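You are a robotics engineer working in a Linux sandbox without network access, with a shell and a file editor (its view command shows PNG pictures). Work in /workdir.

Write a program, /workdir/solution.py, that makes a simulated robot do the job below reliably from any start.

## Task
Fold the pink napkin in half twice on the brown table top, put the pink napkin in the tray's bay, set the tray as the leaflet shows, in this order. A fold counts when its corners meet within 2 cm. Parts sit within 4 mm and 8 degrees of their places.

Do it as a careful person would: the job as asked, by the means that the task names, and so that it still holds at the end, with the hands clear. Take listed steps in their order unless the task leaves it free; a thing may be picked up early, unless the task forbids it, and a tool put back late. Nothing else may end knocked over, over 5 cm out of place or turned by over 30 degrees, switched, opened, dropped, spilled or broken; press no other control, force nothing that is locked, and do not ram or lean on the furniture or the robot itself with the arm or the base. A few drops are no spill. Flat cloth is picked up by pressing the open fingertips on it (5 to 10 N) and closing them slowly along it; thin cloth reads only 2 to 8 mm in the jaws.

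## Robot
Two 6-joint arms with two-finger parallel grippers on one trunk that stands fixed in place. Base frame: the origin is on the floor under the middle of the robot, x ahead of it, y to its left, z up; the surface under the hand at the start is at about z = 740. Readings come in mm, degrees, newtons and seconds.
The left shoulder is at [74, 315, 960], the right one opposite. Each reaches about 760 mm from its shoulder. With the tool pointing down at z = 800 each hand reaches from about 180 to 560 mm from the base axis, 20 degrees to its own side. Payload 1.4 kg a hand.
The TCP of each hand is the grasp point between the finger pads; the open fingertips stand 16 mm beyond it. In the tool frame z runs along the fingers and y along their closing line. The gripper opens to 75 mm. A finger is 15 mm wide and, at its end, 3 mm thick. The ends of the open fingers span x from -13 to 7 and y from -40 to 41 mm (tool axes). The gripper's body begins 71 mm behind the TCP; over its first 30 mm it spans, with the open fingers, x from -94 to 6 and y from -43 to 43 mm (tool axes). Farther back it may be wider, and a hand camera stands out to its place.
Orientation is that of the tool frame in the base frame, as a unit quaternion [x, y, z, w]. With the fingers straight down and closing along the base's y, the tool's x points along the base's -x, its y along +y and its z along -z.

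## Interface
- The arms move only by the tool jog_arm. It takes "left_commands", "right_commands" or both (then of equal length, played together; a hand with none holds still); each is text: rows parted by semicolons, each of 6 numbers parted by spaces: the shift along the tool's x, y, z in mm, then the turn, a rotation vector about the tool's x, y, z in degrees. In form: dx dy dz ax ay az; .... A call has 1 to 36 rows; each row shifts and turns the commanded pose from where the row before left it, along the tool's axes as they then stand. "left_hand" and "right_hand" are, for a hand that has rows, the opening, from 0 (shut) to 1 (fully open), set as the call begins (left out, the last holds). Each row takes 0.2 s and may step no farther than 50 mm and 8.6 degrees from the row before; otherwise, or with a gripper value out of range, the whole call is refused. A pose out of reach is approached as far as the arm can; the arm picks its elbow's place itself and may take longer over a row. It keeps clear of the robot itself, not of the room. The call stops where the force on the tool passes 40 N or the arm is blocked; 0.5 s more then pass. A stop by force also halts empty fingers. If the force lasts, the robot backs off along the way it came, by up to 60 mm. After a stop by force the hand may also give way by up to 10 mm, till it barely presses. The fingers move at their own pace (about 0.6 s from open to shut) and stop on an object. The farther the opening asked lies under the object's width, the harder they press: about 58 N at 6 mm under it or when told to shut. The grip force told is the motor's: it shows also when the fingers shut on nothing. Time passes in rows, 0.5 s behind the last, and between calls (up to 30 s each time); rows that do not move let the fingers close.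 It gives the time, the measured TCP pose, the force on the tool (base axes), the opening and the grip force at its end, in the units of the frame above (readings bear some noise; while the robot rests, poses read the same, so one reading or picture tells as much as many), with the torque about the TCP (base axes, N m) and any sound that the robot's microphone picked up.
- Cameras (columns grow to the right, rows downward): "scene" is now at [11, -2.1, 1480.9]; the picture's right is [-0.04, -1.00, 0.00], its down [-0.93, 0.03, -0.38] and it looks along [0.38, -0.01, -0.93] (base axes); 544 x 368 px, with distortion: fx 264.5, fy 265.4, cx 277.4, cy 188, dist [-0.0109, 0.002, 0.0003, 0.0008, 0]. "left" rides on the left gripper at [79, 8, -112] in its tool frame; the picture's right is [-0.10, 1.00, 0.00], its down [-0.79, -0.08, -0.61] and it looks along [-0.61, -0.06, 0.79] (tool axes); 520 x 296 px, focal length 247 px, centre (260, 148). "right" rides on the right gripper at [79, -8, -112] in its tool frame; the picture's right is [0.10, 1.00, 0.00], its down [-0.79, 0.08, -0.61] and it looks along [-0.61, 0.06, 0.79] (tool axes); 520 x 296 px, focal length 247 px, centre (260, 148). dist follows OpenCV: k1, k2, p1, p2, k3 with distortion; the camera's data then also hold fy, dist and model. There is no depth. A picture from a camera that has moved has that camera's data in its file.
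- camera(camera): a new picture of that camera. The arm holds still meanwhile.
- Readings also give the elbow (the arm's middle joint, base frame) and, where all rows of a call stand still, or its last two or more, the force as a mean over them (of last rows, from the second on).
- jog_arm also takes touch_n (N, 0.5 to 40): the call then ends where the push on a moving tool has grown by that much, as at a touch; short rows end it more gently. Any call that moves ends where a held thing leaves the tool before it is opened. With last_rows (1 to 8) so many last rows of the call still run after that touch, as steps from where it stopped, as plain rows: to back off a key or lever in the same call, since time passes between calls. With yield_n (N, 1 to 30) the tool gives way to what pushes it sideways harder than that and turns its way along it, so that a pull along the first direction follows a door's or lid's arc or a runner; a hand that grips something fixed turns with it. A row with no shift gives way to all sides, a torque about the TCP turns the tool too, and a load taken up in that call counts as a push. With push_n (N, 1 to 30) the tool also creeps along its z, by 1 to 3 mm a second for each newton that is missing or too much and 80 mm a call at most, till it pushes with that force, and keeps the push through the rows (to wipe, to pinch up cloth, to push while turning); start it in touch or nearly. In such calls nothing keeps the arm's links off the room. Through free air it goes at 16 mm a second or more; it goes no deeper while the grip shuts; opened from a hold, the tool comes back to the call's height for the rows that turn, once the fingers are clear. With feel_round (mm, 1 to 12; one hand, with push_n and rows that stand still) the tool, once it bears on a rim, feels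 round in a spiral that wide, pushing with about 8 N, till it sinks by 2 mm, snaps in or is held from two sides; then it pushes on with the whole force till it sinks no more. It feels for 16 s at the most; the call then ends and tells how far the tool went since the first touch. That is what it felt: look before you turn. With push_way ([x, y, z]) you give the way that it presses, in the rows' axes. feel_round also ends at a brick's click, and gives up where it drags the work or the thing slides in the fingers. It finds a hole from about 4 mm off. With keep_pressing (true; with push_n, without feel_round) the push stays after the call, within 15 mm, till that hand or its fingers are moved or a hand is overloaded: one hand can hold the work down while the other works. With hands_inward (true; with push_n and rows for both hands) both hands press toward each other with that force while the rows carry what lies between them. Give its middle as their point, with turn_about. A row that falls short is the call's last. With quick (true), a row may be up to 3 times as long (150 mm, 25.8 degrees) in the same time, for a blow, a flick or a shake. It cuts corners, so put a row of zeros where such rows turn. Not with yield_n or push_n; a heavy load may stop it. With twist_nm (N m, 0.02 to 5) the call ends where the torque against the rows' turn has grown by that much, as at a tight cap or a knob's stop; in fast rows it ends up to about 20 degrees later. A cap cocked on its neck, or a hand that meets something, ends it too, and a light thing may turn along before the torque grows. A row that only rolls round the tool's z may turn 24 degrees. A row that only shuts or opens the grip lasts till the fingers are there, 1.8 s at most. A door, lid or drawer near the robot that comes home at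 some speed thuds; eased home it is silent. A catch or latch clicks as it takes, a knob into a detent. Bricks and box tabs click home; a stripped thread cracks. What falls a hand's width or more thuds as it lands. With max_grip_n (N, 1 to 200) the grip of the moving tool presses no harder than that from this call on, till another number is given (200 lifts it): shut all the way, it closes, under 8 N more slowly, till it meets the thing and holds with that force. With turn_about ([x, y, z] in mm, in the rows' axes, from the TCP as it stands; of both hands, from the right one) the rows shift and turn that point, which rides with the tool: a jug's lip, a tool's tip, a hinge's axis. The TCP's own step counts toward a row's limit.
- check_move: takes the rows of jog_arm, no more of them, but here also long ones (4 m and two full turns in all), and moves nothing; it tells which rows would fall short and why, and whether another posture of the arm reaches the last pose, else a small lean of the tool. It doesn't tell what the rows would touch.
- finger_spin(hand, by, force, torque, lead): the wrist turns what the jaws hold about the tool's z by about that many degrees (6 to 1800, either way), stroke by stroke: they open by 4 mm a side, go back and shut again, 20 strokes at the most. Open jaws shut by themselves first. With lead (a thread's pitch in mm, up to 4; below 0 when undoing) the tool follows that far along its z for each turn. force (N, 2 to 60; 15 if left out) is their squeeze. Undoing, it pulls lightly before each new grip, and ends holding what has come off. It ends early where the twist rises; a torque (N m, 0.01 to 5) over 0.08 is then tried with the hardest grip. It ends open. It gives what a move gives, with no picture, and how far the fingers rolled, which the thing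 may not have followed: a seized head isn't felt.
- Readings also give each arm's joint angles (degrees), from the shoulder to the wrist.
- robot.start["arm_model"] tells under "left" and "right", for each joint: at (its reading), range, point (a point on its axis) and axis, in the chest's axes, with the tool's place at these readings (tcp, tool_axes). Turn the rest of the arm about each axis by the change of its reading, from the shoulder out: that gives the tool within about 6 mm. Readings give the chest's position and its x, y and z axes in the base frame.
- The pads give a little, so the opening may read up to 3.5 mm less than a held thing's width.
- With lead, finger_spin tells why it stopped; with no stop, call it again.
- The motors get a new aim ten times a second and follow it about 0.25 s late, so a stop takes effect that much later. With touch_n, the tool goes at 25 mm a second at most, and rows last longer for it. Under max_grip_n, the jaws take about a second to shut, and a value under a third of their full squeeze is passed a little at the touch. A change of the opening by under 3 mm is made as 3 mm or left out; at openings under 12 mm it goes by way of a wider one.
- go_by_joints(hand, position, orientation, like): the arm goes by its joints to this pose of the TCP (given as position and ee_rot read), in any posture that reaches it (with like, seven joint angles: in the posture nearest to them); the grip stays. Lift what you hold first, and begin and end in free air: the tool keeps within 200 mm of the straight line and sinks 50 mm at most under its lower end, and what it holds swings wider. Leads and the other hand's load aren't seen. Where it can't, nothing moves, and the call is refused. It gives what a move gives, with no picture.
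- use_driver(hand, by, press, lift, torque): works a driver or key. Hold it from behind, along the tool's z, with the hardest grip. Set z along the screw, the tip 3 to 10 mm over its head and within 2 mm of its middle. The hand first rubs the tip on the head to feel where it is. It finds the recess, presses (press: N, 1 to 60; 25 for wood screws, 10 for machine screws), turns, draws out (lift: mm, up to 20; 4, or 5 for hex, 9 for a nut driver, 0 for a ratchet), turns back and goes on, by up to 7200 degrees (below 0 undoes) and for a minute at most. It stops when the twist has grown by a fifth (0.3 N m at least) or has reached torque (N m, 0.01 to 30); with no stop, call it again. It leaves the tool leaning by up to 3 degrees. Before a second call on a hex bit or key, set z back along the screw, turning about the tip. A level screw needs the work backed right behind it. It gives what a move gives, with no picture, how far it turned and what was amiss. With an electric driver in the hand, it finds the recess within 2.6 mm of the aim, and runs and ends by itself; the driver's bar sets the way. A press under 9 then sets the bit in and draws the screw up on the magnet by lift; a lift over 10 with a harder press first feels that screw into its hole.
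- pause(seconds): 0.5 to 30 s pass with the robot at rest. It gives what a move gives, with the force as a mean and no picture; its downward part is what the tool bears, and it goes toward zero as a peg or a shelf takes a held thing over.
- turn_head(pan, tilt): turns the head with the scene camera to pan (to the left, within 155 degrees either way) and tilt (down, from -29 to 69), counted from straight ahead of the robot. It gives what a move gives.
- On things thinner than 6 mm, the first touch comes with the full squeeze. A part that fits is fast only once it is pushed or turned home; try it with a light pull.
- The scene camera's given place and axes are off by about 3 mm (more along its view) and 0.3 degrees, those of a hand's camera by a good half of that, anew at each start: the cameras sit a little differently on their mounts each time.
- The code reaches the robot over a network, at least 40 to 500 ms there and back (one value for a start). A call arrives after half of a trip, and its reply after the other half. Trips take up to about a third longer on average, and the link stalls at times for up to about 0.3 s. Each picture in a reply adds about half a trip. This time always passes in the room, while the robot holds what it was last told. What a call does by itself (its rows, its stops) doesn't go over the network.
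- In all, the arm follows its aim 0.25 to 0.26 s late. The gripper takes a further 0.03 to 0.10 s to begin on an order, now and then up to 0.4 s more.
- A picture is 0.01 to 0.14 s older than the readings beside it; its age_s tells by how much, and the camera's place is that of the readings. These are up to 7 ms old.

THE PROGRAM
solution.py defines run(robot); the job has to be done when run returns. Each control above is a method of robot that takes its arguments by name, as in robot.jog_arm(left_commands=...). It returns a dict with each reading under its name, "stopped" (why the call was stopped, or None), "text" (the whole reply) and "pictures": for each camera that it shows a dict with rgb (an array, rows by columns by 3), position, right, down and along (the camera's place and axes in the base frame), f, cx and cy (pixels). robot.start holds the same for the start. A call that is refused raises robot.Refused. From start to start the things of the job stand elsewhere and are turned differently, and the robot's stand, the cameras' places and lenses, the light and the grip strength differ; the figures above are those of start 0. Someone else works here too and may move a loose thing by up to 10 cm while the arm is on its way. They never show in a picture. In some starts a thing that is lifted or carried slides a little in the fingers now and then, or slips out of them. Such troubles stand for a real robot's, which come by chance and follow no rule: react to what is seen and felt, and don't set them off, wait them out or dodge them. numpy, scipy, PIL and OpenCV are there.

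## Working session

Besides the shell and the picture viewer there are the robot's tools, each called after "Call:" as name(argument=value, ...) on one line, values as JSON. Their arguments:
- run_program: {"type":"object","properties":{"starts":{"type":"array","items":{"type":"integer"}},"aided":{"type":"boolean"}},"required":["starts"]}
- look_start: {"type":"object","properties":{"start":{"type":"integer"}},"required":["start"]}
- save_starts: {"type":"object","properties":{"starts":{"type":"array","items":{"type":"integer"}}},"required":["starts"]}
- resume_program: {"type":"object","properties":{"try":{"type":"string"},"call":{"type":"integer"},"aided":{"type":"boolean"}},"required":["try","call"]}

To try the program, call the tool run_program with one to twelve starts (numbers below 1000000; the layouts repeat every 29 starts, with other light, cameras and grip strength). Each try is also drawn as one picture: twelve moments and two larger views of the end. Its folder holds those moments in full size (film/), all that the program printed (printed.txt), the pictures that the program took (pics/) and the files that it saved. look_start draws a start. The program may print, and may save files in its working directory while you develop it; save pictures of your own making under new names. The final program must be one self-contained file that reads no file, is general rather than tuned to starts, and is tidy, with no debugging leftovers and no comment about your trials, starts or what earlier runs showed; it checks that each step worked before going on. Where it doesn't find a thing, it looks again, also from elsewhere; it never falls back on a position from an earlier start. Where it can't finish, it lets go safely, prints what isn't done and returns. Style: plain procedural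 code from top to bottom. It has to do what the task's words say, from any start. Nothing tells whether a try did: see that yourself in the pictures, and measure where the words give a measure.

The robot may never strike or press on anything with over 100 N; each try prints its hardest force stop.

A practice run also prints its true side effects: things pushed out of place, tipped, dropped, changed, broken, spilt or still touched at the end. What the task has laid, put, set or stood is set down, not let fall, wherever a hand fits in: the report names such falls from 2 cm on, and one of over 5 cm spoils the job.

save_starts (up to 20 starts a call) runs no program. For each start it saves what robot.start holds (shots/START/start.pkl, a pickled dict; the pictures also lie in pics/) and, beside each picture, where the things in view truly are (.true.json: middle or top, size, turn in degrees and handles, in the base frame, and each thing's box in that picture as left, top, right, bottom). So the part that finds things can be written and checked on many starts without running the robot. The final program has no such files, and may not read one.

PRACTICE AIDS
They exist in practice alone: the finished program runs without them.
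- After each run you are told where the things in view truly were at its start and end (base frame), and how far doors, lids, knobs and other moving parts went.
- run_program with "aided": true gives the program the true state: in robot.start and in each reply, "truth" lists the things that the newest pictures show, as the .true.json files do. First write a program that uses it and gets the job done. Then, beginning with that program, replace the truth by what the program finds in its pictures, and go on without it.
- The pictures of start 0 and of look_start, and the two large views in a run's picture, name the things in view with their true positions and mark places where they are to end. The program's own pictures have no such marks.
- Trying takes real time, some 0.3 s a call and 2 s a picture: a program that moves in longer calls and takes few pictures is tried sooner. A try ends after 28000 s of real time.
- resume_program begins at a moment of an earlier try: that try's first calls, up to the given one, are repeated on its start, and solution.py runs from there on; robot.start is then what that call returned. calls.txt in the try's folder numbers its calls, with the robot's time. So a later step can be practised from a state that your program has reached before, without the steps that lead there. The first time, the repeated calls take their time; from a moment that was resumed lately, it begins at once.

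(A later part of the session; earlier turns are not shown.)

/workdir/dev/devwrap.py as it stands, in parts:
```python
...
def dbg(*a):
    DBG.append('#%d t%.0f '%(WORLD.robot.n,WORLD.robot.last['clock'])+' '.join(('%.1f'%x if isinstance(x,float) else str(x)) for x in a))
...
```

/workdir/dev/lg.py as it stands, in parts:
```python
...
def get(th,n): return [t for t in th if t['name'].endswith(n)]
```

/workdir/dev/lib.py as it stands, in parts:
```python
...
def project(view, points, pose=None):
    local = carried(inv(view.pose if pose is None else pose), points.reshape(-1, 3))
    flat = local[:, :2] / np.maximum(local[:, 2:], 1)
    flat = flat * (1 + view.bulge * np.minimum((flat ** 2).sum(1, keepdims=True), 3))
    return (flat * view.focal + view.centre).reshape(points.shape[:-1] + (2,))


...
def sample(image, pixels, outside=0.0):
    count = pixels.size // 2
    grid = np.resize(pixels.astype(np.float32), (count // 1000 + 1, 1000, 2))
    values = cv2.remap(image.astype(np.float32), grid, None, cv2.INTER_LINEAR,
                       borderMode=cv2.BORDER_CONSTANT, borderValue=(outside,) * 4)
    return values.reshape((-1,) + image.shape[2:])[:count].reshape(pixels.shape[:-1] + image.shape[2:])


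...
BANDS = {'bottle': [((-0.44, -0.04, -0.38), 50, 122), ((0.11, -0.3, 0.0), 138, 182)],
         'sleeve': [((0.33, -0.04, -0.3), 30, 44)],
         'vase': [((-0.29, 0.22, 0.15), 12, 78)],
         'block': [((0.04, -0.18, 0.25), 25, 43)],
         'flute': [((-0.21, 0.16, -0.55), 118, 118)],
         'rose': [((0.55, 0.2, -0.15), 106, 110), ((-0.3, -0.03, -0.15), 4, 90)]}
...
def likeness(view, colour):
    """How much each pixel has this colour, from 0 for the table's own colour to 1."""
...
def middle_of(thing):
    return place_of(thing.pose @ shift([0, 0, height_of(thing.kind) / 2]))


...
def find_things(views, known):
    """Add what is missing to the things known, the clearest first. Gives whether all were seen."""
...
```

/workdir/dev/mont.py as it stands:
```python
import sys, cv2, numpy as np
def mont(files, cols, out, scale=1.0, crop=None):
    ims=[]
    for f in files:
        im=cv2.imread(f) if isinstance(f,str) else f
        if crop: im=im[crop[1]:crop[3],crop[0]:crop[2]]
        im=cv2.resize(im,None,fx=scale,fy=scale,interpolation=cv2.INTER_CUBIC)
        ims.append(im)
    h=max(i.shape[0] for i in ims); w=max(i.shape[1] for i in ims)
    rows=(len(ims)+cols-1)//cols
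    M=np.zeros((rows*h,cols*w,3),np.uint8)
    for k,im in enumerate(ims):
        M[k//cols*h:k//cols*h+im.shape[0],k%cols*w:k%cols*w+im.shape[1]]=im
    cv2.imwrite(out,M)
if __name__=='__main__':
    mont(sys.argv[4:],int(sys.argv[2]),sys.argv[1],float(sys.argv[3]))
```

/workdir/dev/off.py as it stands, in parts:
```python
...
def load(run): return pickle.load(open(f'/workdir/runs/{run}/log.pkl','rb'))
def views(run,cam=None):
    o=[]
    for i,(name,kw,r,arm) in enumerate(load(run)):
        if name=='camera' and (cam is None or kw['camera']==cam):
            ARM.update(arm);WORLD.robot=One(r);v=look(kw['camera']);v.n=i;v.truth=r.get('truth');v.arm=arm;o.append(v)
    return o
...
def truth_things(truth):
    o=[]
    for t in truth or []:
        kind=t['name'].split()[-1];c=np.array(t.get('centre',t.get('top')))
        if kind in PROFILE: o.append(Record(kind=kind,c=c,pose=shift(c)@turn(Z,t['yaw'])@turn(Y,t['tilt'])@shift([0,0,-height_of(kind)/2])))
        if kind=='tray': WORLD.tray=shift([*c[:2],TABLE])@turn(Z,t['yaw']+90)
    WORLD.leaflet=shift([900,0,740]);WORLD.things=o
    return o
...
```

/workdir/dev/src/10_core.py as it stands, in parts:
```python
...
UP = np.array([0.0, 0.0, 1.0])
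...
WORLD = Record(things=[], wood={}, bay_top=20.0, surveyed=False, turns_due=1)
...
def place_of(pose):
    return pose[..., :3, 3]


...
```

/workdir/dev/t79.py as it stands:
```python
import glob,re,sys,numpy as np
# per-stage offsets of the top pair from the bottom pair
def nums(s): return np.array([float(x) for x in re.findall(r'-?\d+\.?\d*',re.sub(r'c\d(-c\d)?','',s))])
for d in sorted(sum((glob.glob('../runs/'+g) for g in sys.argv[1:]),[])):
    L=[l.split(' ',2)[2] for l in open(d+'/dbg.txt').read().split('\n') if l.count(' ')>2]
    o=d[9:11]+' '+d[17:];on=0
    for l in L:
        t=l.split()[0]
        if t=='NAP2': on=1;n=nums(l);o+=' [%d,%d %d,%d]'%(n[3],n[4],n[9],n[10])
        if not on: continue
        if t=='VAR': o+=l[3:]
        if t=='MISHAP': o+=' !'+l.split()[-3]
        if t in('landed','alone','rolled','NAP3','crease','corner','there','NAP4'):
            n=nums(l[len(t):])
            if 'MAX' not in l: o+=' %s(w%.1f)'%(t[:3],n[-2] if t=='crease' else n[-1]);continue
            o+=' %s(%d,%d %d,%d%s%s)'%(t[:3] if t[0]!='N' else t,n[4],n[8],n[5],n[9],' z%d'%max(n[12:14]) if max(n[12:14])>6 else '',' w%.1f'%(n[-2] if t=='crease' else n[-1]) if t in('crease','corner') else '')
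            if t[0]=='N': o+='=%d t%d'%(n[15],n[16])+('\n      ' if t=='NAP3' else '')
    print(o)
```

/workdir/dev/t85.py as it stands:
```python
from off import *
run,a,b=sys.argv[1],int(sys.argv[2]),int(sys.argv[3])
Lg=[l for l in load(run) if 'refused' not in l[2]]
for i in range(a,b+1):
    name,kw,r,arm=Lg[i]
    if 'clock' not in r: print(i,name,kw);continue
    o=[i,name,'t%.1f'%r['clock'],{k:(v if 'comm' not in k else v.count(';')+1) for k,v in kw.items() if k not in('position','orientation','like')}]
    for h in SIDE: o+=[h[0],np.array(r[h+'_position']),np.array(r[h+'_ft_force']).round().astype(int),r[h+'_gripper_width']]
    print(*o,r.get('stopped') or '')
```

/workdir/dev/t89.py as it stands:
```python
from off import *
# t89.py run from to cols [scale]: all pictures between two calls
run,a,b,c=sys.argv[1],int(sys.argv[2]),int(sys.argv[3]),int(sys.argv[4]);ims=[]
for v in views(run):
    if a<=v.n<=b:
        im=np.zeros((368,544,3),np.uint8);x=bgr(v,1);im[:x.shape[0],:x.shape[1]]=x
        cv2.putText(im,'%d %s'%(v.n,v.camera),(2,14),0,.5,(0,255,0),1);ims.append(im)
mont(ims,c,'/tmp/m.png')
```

View /tmp/m.png

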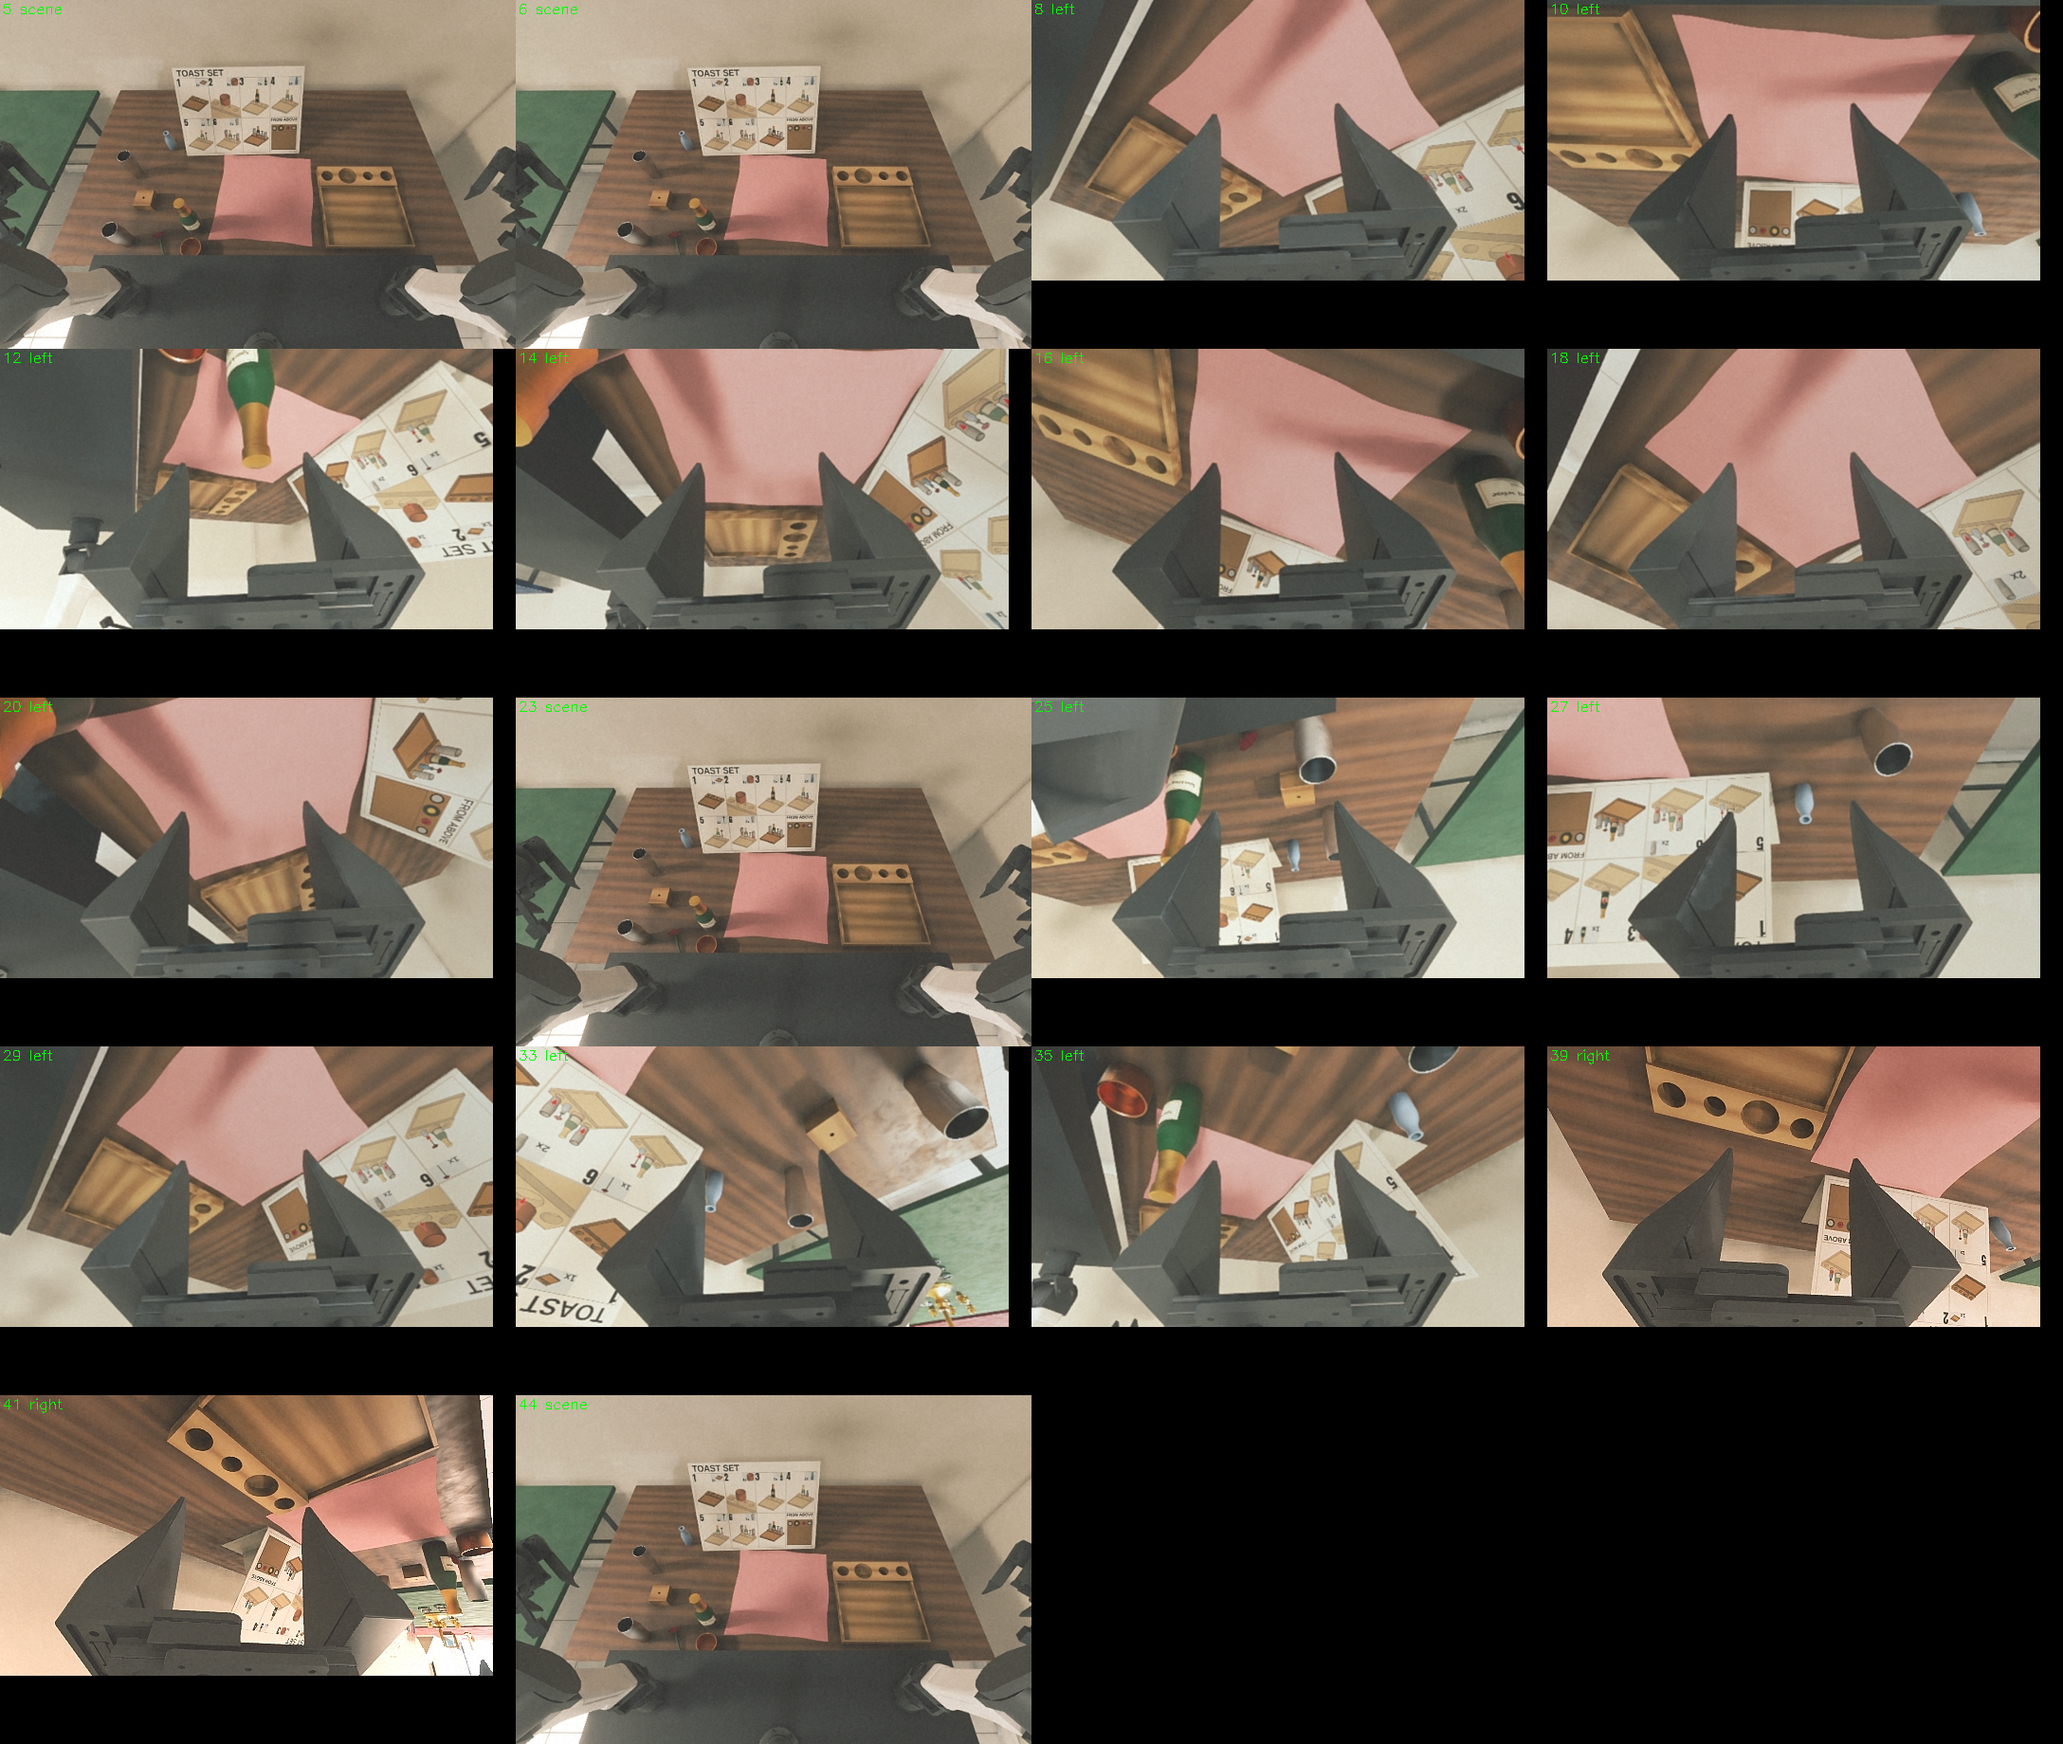

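```bash
cd /workdir/dev; cat > t90.py <<'E'
from off import *
# t90.py run: the first survey offline, with all scores
run=sys.argv[1]
ck=pickle.load(open(f'/workdir/runs/{run}/ck_0.pkl','rb'));vars(WORLD).update(ck[2]);WORLD.surveyed=False;WORLD.wood={}
V=views(run);sc=[v for v in V if v.camera=='scene']
a=[v.n for v in sc if v.n>15][0];b=[v.n for v in sc if v.n>a][0]
S=[v for v in V if a<=v.n<b]
T=truth_things(load(run)[0][2]['truth']);vars(WORLD).update(ck[2]);WORLD.surveyed=False;WORLD.wood={}
_s=L.search
def s(views,kind,spots):
    t=_s(views,kind,spots);d=min(norm((u.c-middle_of(t))[:2]) for u in T if u.kind==kind)
    print('  ',kind,'%.2f %.2f d%d'%(t.score,t.agree,d),end='');return t
L.search=s
for k in (1,4,6,len(S)):
    find_things(S[:k],[]);print()
for v in S:
    likeness(v,(1,1,1));o=[]
    for u in T:
        if u.kind in('bottle','sleeve'):
            for c,lo,hi in BANDS[u.kind]:
                z=np.linspace(lo,hi,5)[:,None];p=project(v,place_of(u.pose)+z*UP)
                o.append(np.median(sample(v.tints,p[None],np.nan)[0],0).round(2).tolist())
    print(v.n,v.camera,WORLD.wood[v.camera].round(2).tolist(),np.round(o,2).tolist())
E
python3 t90.py 078_start436 2>&1 | cut -c1-250
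```

```text
   bottle 0.42 0.58 d5   sleeve 0.38 0.63 d4   vase 0.72 0.86 d5   block 0.56 0.00 d1   flute 0.77 0.84 d2   flute 0.75 0.85 d3   rose 0.32 0.59 d2
   bottle 0.46 0.51 d4   sleeve 0.23 0.55 d4   vase 0.75 0.37 d8   block 0.63 0.00 d16   flute 0.79 0.55 d3   flute 0.78 0.68 d2   rose 0.35 0.66 d3
   bottle 0.52 0.46 d4   sleeve 0.35 0.59 d3   vase 0.79 0.35 d10   block 0.64 0.00 d7   flute 0.82 0.60 d2   flute 0.81 0.44 d6   rose 0.35 0.65 d3
   bottle 0.34 0.44 d4   sleeve 0.28 0.55 d3   vase 0.64 0.30 d11   block 0.49 0.00 d6   flute 0.80 0.52 d2   flute 0.77 0.42 d6   rose 0.25 0.55 d3
23 scene [0.20000000298023224, -0.20999999344348907, 4.510000228881836] [[0.13, -0.02, -0.2], [-0.16, -0.07, -0.26], [0.12, -0.29, 0.24]]
25 left [0.18000000715255737, -0.20999999344348907, 4.789999961853027] [[-0.21, 0.14, -0.06], [-0.52, -0.15, -0.31], [0.08, -0.28, -0.08]]
27 left [0.20999999344348907, -0.2199999988079071, 4.730000019073486] [[nan, nan, nan], [nan, nan, nan], [nan, nan, nan]]
29 left [0.18000000715255737, -0.20999999344348907, 4.599999904632568] [[nan, nan, nan], [nan, nan, nan], [nan, nan, nan]]
33 left [0.1899999976158142, -0.20999999344348907, 4.829999923706055] [[nan, nan, nan], [nan, nan, nan], [nan, nan, nan]]
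35 left [0.1899999976158142, -0.20999999344348907, 4.699999809265137] [[0.44, -0.11, -0.21], [-0.56, -0.18, -0.28], [0.13, -0.29, -0.0]]
39 right [0.27000001072883606, -0.23999999463558197, 4.590000152587891] [[nan, nan, nan], [nan, nan, nan], [nan, nan, nan]]
41 right [0.23000000417232513, -0.20000000298023224, 4.650000095367432] [[0.03, -0.1, 0.6], [-0.05, 0.05, 0.53], [-0.2, 0.08, 0.63]]
```

```bash
cd /workdir/runs; python3 - <<'E'
import re,glob,collections
import numpy as np
D=collections.defaultdict(list)
for f in sorted(glob.glob('0[4-7]*/dbg.txt')):
    seen=set()
    for l in open(f):
        for m in re.finditer(r'(bo|sl|va|bl|fl|ro)(_?) (\d+)/(\d+) (!!)?(-?\d+)',l):
            k=m.group(0)
            if k in seen: continue
            seen.add(k);D[m.group(1)+m.group(2)].append((int(m.group(3)),int(m.group(4)),int(m.group(6)),f[:12]))
for k,v in sorted(D.items()):
    a=np.array([x[:3] for x in v]);g=a[a[:,2]<20]
    print(k,len(g),'score p0/5/50',np.percentile(g[:,0],[0,5,50]),'agree',np.percentile(g[:,1],[0,5,50]),'sum',np.percentile(g[:,0]+g[:,1],[0,5,50]))
    print('    BAD',[x for x in v if x[2]>=20])
E
```

```text
bl 160 score p0/5/50 [48. 62. 71.] agree [0. 0. 0.] sum [48. 62. 71.]
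    BAD [(67, 0, 20, '066_start123'), (70, 0, 570, '069_start0/d')]
bo 158 score p0/5/50 [43. 46. 56.] agree [29.   32.85 48.  ] sum [ 85.   91.  102.5]
    BAD [(48, 23, 124, '074_start224')]
bo_ 4 score p0/5/50 [37.   37.15 42.  ] agree [35.  35.9 42.5] sum [72.  73.5 88. ]
    BAD [(33, 24, 51, '078_start436')]
fl 389 score p0/5/50 [42. 62. 78.] agree [23. 34. 53.] sum [ 82. 104. 131.]
    BAD [(75, 36, 175, '066_start126'), (77, 40, 175, '066_start126'), (86, 41, 66, '068_start155'), (81, 52, 74, '068_start155'), (81, 56, 74, '068_start155'), (45, 29, 234, '069_start155'), (48, 10, 556, '069_start155'), (71, 77, 247, '069_start160'), (82, 47, 102, '070_start181'), (82, 35, 133, '074_start203'), (81, 34, 133, '074_start203'), (79, 34, 133, '074_start203'), (51, 15, 817, '075_start309'), (50, 14, 825, '076_start367'), (81, 38, 112, '078_start458')]
fl_ 6 score p0/5/50 [33.  41.5 73. ] agree [27.   29.25 38.  ] sum [ 60.   72.5 112. ]
    BAD [(55, 25, 151, '074_start224'), (54, 18, 555, '078_start438'), (53, 37, 154, '078_start438')]
ro_ 215 score p0/5/50 [24. 35. 55.] agree [31.  36.7 52. ] sum [ 64.   81.7 106. ]
    BAD [(39, 20, 29, '070_start191'), (35, 28, 107, '074_start212'), (37, 22, 38, '078_start452')]
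sl 168 score p0/5/50 [40. 47. 63.] agree [21.   28.35 42.  ] sum [ 72.   81.  105.5]
    BAD []
va 168 score p0/5/50 [56. 59. 69.] agree [30. 36. 61.] sum [ 93. 105. 130.]
    BAD []
va_ 7 score p0/5/50 [51.  52.2 66. ] agree [49.  51.1 60. ] sum [111.  112.5 125. ]
    BAD [(37, 27, 708, '070_start180')]
```

```bash
cd /workdir/runs; grep -v -e slide -e '  lags' -e 'run up' -e '  load' -e '  hole' -e rock 078_start438/dbg.txt | cut -c1-200 | tail -22; echo; grep -v -e slide -e '  lags' -e 'run up' -e '  load' -e '  hole' -e rock 078_start440/dbg.txt | cut -c1-200 | tail -32
```

```text
#702 t1340 left flute 0.78 7,5,1 true 1,5,0 t0
#705 t1346 plan right flute h55 p35 w69 374,-23 to 459,-175 room 49
#709 t1355 confirm 0.70 [ 0.  -0.3 -1. ]
#713 t1362 gripped 44.6 of 45.0
#719 t1376 AIM err 2,1,1 t2
#728 t1387 D touch 0
#731 t1390 AIM err 0,1,1 t3
#745 t1406 D low 19[0,1]
#750 t1412 left flute 0.84 -8,-1,1 true -6,-1,0 t1
#750 t1412 CHECKPOINT 9
#753 t1418 plan left flute h55 p35 w69 234,388 to 400,-7 room 24
#757 t1425 confirm 0.75 [-9.8  4.8 -2.7]
#760 t1432 gripped 44.5 of 45.0
#762 t1437 STOPPED stopped in row 18 (left hand): the held thing left the tool; the commanded pose is now the measured one {}
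#762 t1437 MISHAP the flute has slipped out
#769 t1448 survey lost
#777 t1464 7 bl 62/0 6 | fl_ 54/18 !!555
#778 t1464 MISHAP no hand can take the flute
#780 t1472 survey lost fl 0.43/0.44
#788 t1491 7 bl 62/0 6 | fl_ 53/37 !!154
#789 t1491 MISHAP no hand can take the flute
#792 t1498 MISHAP no hand can take the flute

#453 t891 plan right vase h42 p35 w56 399,-118 to 501,-419 room 40
#456 t898 confirm 0.83 [-2.1  6.7 -3.1]
#459 t906 gripped 28.8 of 32.0
#461 t912 STOPPED stopped in row 9 (right hand): the held thing left the tool; the commanded pose is now the measured one {}
#461 t912 MISHAP the vase has slipped out
#468 t925 survey lost
#476 t943 7 bl 74/0 !!10 | fl 76/52 0 | fl 79/48 3 | ro_ 71/59 5 | va_ 66/78 3
#477 t943 plan right vase h34 p88 w45 369,-221 to 341,-165 room 5
#479 t950 confirm 0.78 [-0.6  0.7 -0.8]
#484 t960 gripped 0.0 of 32.0
#484 t960 MISHAP the fingers have missed the vase
#491 t971 survey lost fl 0.73/0.74 fl 0.64/0.65 ro 0.56/0.56 va 0.54/inf
#519 t1035 7 bl 74/0 !!10 | va_ 65/60 2 | fl 74/58 0 | fl 72/54 0 | ro_ 69/44 5
#520 t1035 plan right vase h34 p73 w45 374,-229 to 341,-168 room 0
#522 t1069 confirm 0.75 [ 0.2  0.6 -1.4]
#526 t1077 gripped 0.0 of 32.0
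#526 t1077 MISHAP the fingers have missed the vase
#533 t1088 survey lost va 0.50/inf
#541 t1106 7 bl 74/0 !!10 | fl 74/58 0 | fl 72/54 0 | ro_ 69/44 5 | va_ 67/67 2
#542 t1106 plan left vase h35 p57 w45 391,-220 to 370,-132 room 3
#545 t1120 confirm 0.86 [-0.6 -3.8  0.4]
#552 t1131 gripped 29.1 of 32.0
#556 t1139 STOPPED stopped in row 17 (left hand): the held thing left the tool; the commanded pose is now the measured one {}
#556 t1139 MISHAP the vase has slipped out
#563 t1154 survey lost fl 0.74/0.73 fl 0.64/0.65 ro 0.59/0.59
#591 t1216 7 bl 74/0 !!10 | va_ 67/60 2 | fl 76/54 0 | fl 68/52 0 | ro_ 70/44 6
#592 t1216 MISHAP no hand can take the vase
#595 t1250 MISHAP no hand can take the vase
#597 t1256 survey lost va 0.55/0.55 fl 0.74/0.74 fl 0.64/0.65 ro 0.60/0.60
#625 t1321 7 bl 74/0 !!10 | va_ 67/49 2 | fl 76/54 0 | fl 70/52 1 | ro_ 70/47 5
#626 t1321 MISHAP no hand can take the vase
#629 t1356 MISHAP no hand can take the vase
```

```bash
cd /workdir/dev; python3 t89.py 078_start438 769 790 3; python3 - <<'E'
from off import *
Lg=load('078_start438')
for i in (762,769,777,780,788):
    print(i,[(t['name'],t.get('centre'),t['tilt'],t['yaw']) for t in Lg[i][2].get('truth') or [] if 'flute' in t['name']])
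E
```

```text
762 [('toasting flute', [338.0, 188.0, 776.0], 101, -14.0), ('toasting flute', [453.0, -176.0, 807.0], 1, -89.0)]
769 [('toasting flute', [468.0, 208.0, 762.0], 87, 22.0), ('toasting flute', [453.0, -176.0, 807.0], 1, -89.0)]
777 [('toasting flute', [468.0, 208.0, 762.0], 87, 22.0), ('toasting flute', [453.0, -176.0, 807.0], 1, -89.0)]
780 [('toasting flute', [468.0, 208.0, 762.0], 87, 22.0), ('toasting flute', [453.0, -176.0, 807.0], 1, -89.0)]
788 [('toasting flute', [468.0, 208.0, 762.0], 87, 22.0), ('toasting flute', [453.0, -176.0, 807.0], 1, -89.0)]
```

View /tmp/m.png

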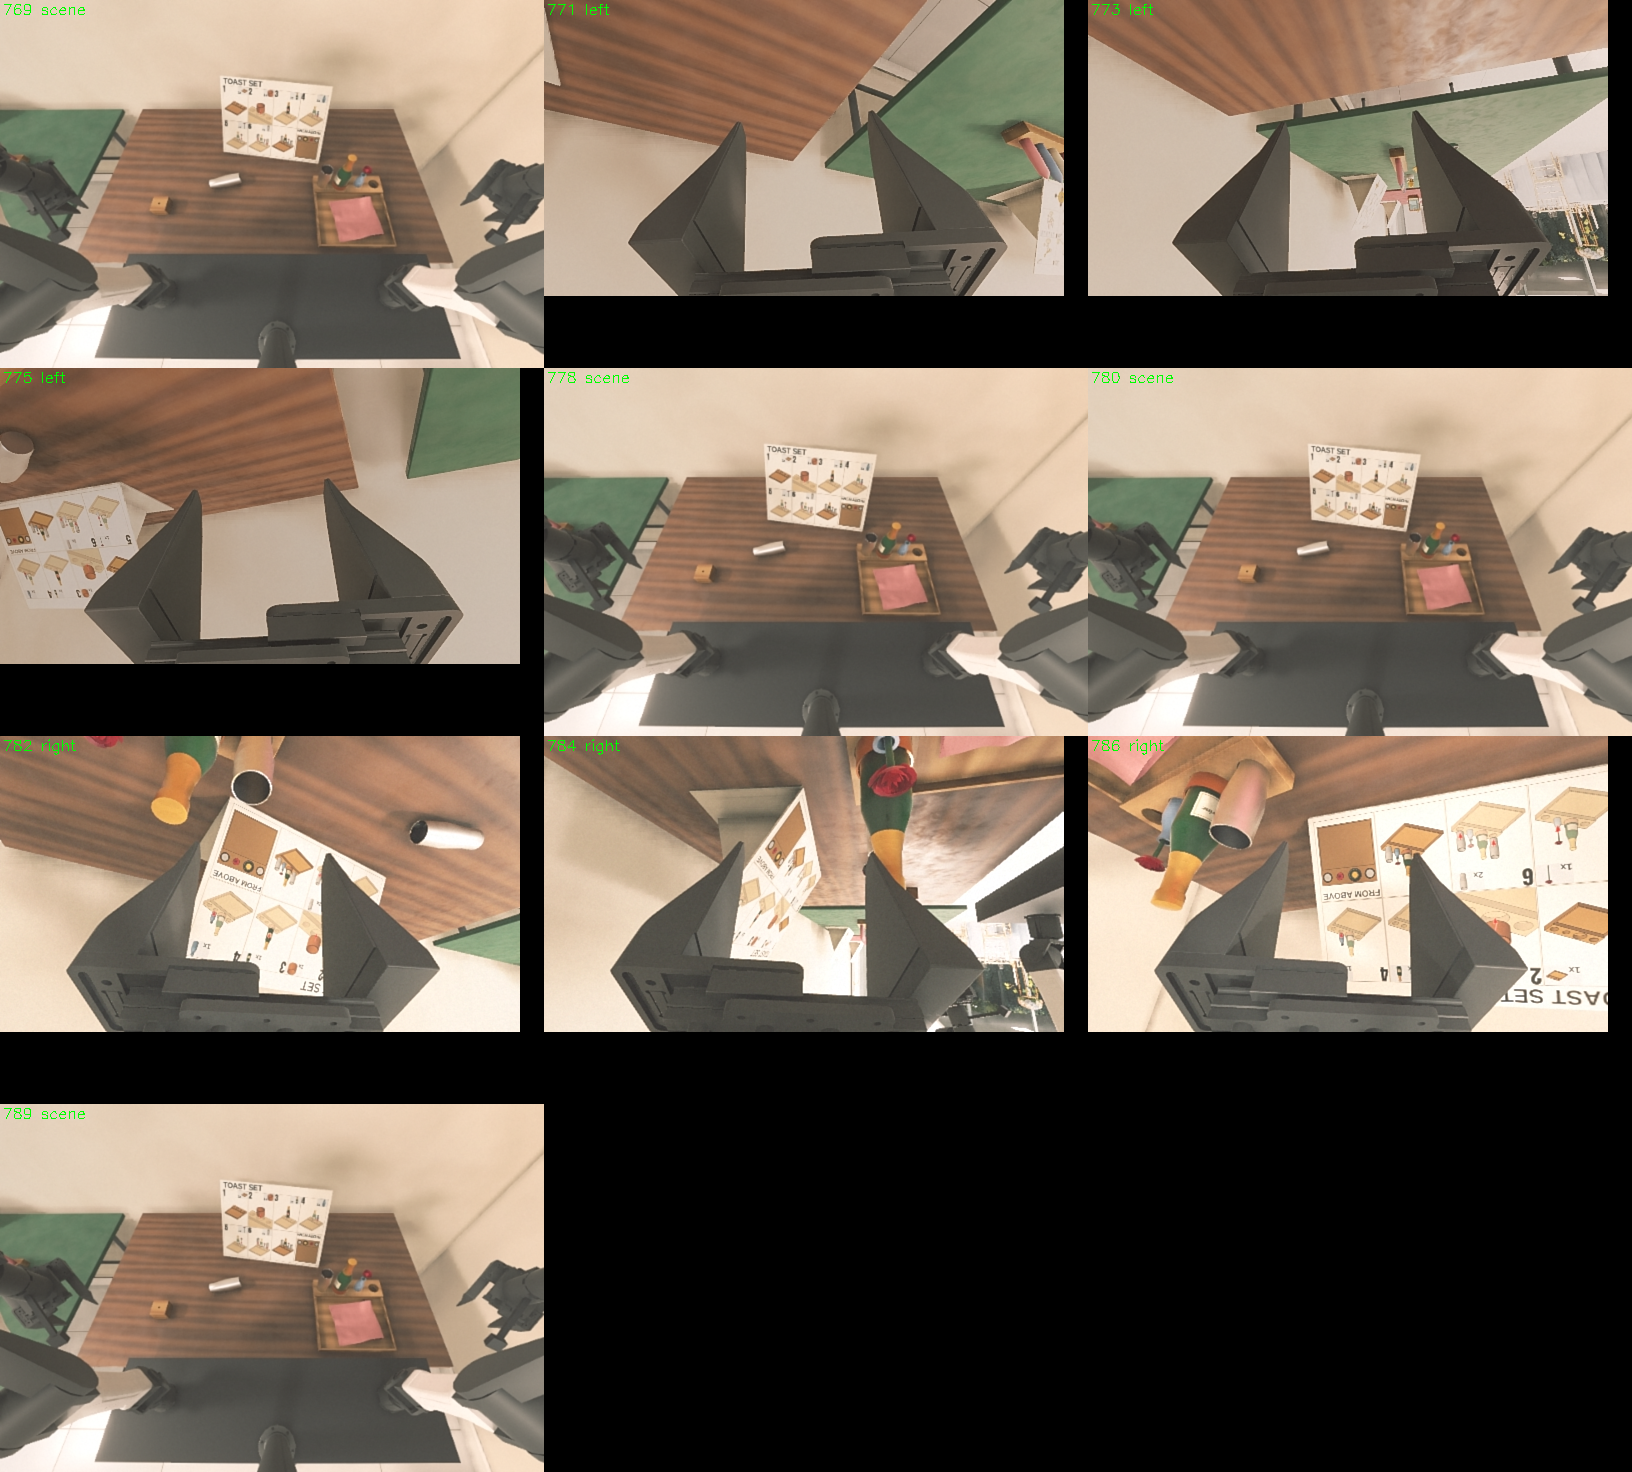

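```bash
cd /workdir/dev; python3 t79.py '078*' | cut -c1-220; grep -e landed -e tips -e alone -e NAP3 -e NAP4 -e ' end ' -e strip ../runs/078_start452/dbg.txt ../runs/078_start450/dbg.txt ../runs/078_start440/dbg.txt -h | cut -c1-200
```

```text
78 435 [742,1 0,0] cre(w1.9) cor(w2.2) lan(-3,-45 -7,-51 z42) alo(-2,-47 -6,-53 z42) NAP3(-2,-5 4,-9)=10 t27
       cre(0,-5 7,-9 w2.7) cor(0,-5 7,-8 w3.2) alo(0,-5 7,-8) the(2,-6 8,-10) NAP4(2,-6 8,-10)=12 t37
78 436 [741,-27 0,-12] cre(w1.9) cor(w1.9) lan(3,-40 -3,-43 z41) alo(8,-41 2,-44 z43) NAP3(7,-2 6,-9)=32 t20
       cre(7,-3 6,-10 w1.9) cor(8,-4 7,-10 w2.7) alo(8,-4 7,-10) the(7,-6 6,-12) NAP4(7,-6 5,-12)=27 t27 !missed
78 438 [742,-2 0,-1] cre(w1.8) cor(w2.2) lan(-11,-39 -17,-44 z43) alo(-8,-42 -14,-47 z40) NAP3(-9,-2 -9,-5)=10 t28
       cre(-7,-2 -4,-5 w3.4) cor(-4,-3 0,-5 w2.5) alo(-5,-3 -1,-5) the(-3,-2 -3,-5) NAP4(-3,-2 -3,-5)=6 t34 !has !has !has !take !take !take
78 440 [741,1 1,-1] cre(w1.9) cor(w2.2) lan(-3,-44 -10,-50 z44) alo(0,-43 -7,-48 z39) NAP3(-3,-4 -1,-9 z14)=16 t29
       cre(-2,-4 2,-9 w1.9) cor(-2,-4 1,-10 w2.6) alo(-2,-4 1,-10) the(-1,-5 1,-12) NAP4(-1,-5 1,-11)=11 t32 !has !missed !missed !has !take !take !take !take
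78 444 [745,-1 -3,-1] cre(w1.8) cor(w2.1) lan(-5,-24 -9,-28 z37) alo(-2,-23 -6,-27 z33) NAP3(-6,11 -5,7 z9)=18 t27
       cre(-5,11 -2,7 w1.8) cor(-3,7 1,0 w8.0) alo(-2,6 2,-1) the(-1,3 1,-4) NAP4(0,3 2,-5)=8 t37 !where
78 445 [744,1 -2,-2] cre(w1.9) cor(w2.2) lan(-5,-38 -7,-42 z38) alo(-4,-39 -6,-43 z35) NAP3(0,-1 3,-4)=7 t26
       cre(2,-2 5,-5 w3.2) cor(6,-7 6,-7 w3.0) alo(6,-8 6,-7) the(7,-11 6,-10) NAP4(8,-11 8,-11)=14 t45 !in
78 447 [743,3 -1,-1] cre(w1.7) cor(w2.0) lan(-6,-36 -8,-39 z42) alo(0,-35 -2,-38 z39) NAP3(2,4 5,1)=9 t37
       cre(4,4 9,1 w1.7) cor(3,3 4,-1 w3.4) alo(3,3 4,-1) the(5,-2 5,-8) NAP4(4,-2 4,-8)=9 t31 !the !the
78 450 [742,-3 0,-4] cre(w2.0) cor(w2.0) lan(-13,-39 -18,-42 z43) alo(-9,-41 -14,-44 z38) NAP3(-5,-2 -5,-5)=7 t24
       cre(-5,-2 -5,-8 w1.6) cor(-11,-5 -7,-16 w2.3) alo(-11,-5 -7,-16) the(-11,-5 -6,-18) NAP4(-11,-5 -6,-19)=20 t46
78 452 [742,-2 0,-1] cre(w2.0) cor(w2.1) lan(-11,-35 -13,-37 z39) alo(-18,-36 -20,-38 z37) NAP3(-17,-25 -11,-24 z35)=46 t38
       cre(-18,-25 -12,-24 z35 w2.0) cor(-27,-24 -19,-23 z36 w3.4) alo(-28,-21 -20,-21 z35) the(-30,3 -17,-3) NAP4(-31,2 -18,-2)=31 t40 !missed
78 458 [741,1 1,-3] cre(w1.9) cor(w2.2) lan(-11,-36 -16,-39 z37) alo(-9,-36 -14,-38 z37) NAP3(-6,2 -4,-1)=7 t30
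       cre(-5,2 -3,-1 w3.4) cor(-5,1 -1,-3 w2.5) alo(-5,1 -1,-3) the(-3,0 -1,-5) NAP4(-4,0 -1,-5)=5 t28 !where
78 462 [741,2 1,-5] cre(w2.0) cor(w2.0) lan(-10,-34 -19,-39 z45) alo(-6,-35 -15,-41 z43) NAP3(-2,4 -4,1)=13 t24
       cre(1,3 -2,0 w3.4) cor(3,2 0,0 w2.4) alo(2,2 0,0) the(5,-1 1,-4) NAP4(5,0 1,-3)=10 t37
78 468 [742,-2 0,-4] cre(w1.9) cor(w2.2) lan(-7,-38 -12,-42 z39) alo(-2,-42 -7,-45 z37) NAP3(1,-3 0,-9 z13)=15 t22
       cre(3,-4 3,-9 w3.3) cor(5,-4 6,-9 w3.0) alo(5,-4 6,-9) the(6,-6 5,-11) NAP4(6,-6 5,-10)=11 t35 !where
#156 t442 strip [ 374.1 -232.7    1.3] corner [154.8  -1.3] [154.6  -2.1   0. ] 320.6 c [158 319 152   2 151  -6 156 316]
#190 t514 end [151.4 278.1   0. ] guess [147.8 282.9] c [146 268 139  68 138  65 144 264] holds [-130.2   34.4] [-29.8  28. ]
#191 t520 landed c0 [515  41 743] x [  0 -11 -13  -2] y [  0 -35 -37  -4] z [ 0 34 39 -2] MAX 55.3 top 51.0 [1.8, 2.1]
#191 t520 tips -31,-26,14 -126,-56,22 miss 4,3,1 -3,-3,5
#192 t520 PEEP landed
#198 t532 alone c0 [528  47 742] x [  0 -18 -20  -2] y [  0 -36 -38  -4] z [ 0 33 37 -1] MAX 56.7 top 41.0 [13.9, 2.1]
#206 t551 NAP3 c0 [519  70 743] x [  0 -17 -11  -1] y [  0 -25 -24  -5] z [ 0 35 32 -2] MAX 46.2 top 38.0 [13.9, 20.2]
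#238 t624 alone c0 [520  73 743] x [  0 -28 -20  -1] y [  0 -21 -21  -5] z [ 0 35 30 -2] MAX 49.5 top 38.0 [16.0, 3.4]
#247 t659 NAP4 c0 [ 443 -361  750] x [  0 -31 -18  -2] y [ 0  2 -2 -2] z [ 0  0  3 -1] MAX 31.1 top 40.0 [16.0, 45.6]
#132 t337 strip [ 365.8 -133.5   -1.2] corner [158.2   0.8] [155.6   4.3   0. ] 320.9 c [157 326 154   8 150   1 154 322]
#162 t400 end [149.8 216.8   0. ] guess [151.2 223.7] c [145 218 137  14 133  10 142 214] holds [-133.9   29.3] [-28.3  28.2]
#163 t406 landed c0 [516  85 742] x [  0 -13 -18  -4] y [  0 -39 -42  -5] z [ 0 38 43 -1] MAX 62.7 top 45.0 [2.0, 2.0]
#163 t406 tips -27,-35,13 -131,-57,22 miss 4,1,0 -2,-1,3
#164 t406 PEEP landed
#168 t414 alone c0 [514  87 742] x [  0  -9 -14  -3] y [  0 -41 -44  -6] z [ 0 33 38 -1] MAX 59.8 top 40.0 [14.0, 2.0]
#176 t432 NAP3 c0 [515  88 742] x [ 0 -5 -5 -4] y [ 0 -2 -5 -6] z [ 0  1  2 -1] MAX 7.3 top 24.0 [14.0, 19.9]
#209 t496 alone c0 [514  89 742] x [  0 -11  -7  -4] y [  0  -5 -16  -6] z [ 0  1  2 -1] MAX 17.6 top 36.0 [15.6, 2.3]
#218 t526 NAP4 c0 [ 394 -261  750] x [  0 -11  -6  -4] y [  0  -5 -19  -5] z [ 0  1  2 -1] MAX 20.0 top 46.0 [15.6, 46.0]
#140 t315 strip [ 378.  -208.3    4.1] corner [157.9  -0.4] [156.4   0.6   0. ] 325.8 c [157 330 157  14 155   3 157 325]
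#171 t372 end [144.5 290.2   0. ] guess [150.9 292.5] c [141 287 142  83 134  77 141 282] holds [-132.8   35.7] [-29.7  30.6]
#172 t377 landed c0 [497  97 741] x [  0  -3 -10   1] y [  0 -44 -50  -8] z [ 0 37 44  0] MAX 67.3 top 48.0 [1.9, 1.9]
#172 t377 tips -24,-45,16 -118,-81,27 miss 6,0,4 -3,-2,5
#173 t377 PEEP landed
#178 t385 alone c0 [496  98 741] x [ 0  0 -7  1] y [  0 -43 -48  -8] z [ 0 32 39  0] MAX 62.2 top 40.0 [13.8, 1.9]
#186 t403 NAP3 c0 [497  99 741] x [ 0 -3 -1  1] y [ 0 -4 -9 -9] z [ 0  1 14  0] MAX 16.7 top 29.0 [13.8, 19.8]
#213 t454 alone c0 [497 102 741] x [ 0 -2  1  1] y [  0  -4 -10  -9] z [0 1 2 0] MAX 10.2 top 37.0 [15.7, 2.6]
#222 t483 NAP4 c0 [ 429 -293  749] x [ 0 -1  1  2] y [  0  -5 -11  -7] z [0 2 2 0] MAX 11.2 top 32.0 [15.7, 45.8]
```

```bash
cd /workdir/dev; python3 t85.py 078_start452 189 206 | cut -c1-220; python3 t89.py 078_start452 190 212 3
```

```text
189 jog_arm t514.1 {'left_commands': 15, 'right_commands': 15} l [ 375.9 -156.4  846.1] [ 1 -3 -1] 1.8 r [ 486.1 -159.9  848. ] [0 0 0] 2.1 
190 camera {'camera': 'right'}
191 jog_arm t520.4 {'left_commands': 23, 'right_commands': 23} l [377.8 -24.9 780. ] [1 1 1] 1.8 r [477.9   5.8 771.3] [-3 -1  1] 2.1 
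192 camera {'camera': 'right'}
193 jog_arm t522.8 {'left_hand': 0.18666666666666668, 'left_commands': 3} l [376.6 -26.7 779.5] [1 1 0] 13.9 r [479.6   6.7 771.5] [-2 -2  2] 2.1 
194 jog_arm t526.5 {'left_commands': 13} l [335.  -30.7 832.3] [ 0  1 -1] 13.9 r [481.    8.1 771.8] [-1 -1  1] 2.1 
195 jog_arm t527.9 {'right_commands': 2} l [335.1 -30.8 832.4] [ 0  0 -1] 13.9 r [489.   12.4 770.6] [0 0 1] 2.1 
196 jog_arm t529.2 {'right_commands': 2} l [335.1 -31.  832.6] [-1  0  0] 13.9 r [484.2  11.7 768. ] [1 1 1] 2.1 
197 jog_arm t530.6 {'right_commands': 2} l [335.1 -31.1 832.7] [ 0  0 -1] 13.9 r [484.5  10.4 766.7] [1 0 2] 2.1 
198 jog_arm t531.9 {'right_commands': 2} l [335.1 -31.  833.2] [0 1 0] 13.9 r [483.1  11.1 766.4] [1 0 2] 2.1 
199 jog_arm t533.8 {'right_hand': 0.26666666666666666, 'right_commands': 3} l [335.1 -31.2 833.4] [ 0  1 -1] 13.9 r [476.3   6.4 763.6] [0 0 1] 20.2 
200 jog_arm t537.5 {'right_commands': 13} l [335.2 -31.4 833.7] [ 0 -1  0] 13.9 r [469.6  37.4 806. ] [ 0  0 -2] 20.2 
201 camera {'camera': 'right'}
202 jog_arm t543.6 {'left_commands': 21} l [ 242.9  475.7 1021.8] [1 1 0] 13.9 r [470.   37.8 806.8] [ 1  0 -1] 20.2 
203 go_by_joints t544.8 {'hand': 'left'} l [ 243.4  475.3 1021.6] [0 0 1] 13.9 r [470.   37.9 807. ] [ 0  0 -1] 20.2 
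204 jog_arm t550.1 {'right_commands': 21} l [ 243.4  475.3 1021.7] [ 0 -1  0] 13.9 r [ 223.7 -484.1 1022. ] [-1  1 -2] 20.2 
205 go_by_joints t551.3 {'hand': 'right'} l [ 243.4  475.3 1021.7] [0 0 0] 13.9 r [ 223.8 -484.1 1022.1] [0 1 0] 20.2 
206 camera {'camera': 'scene'}
```

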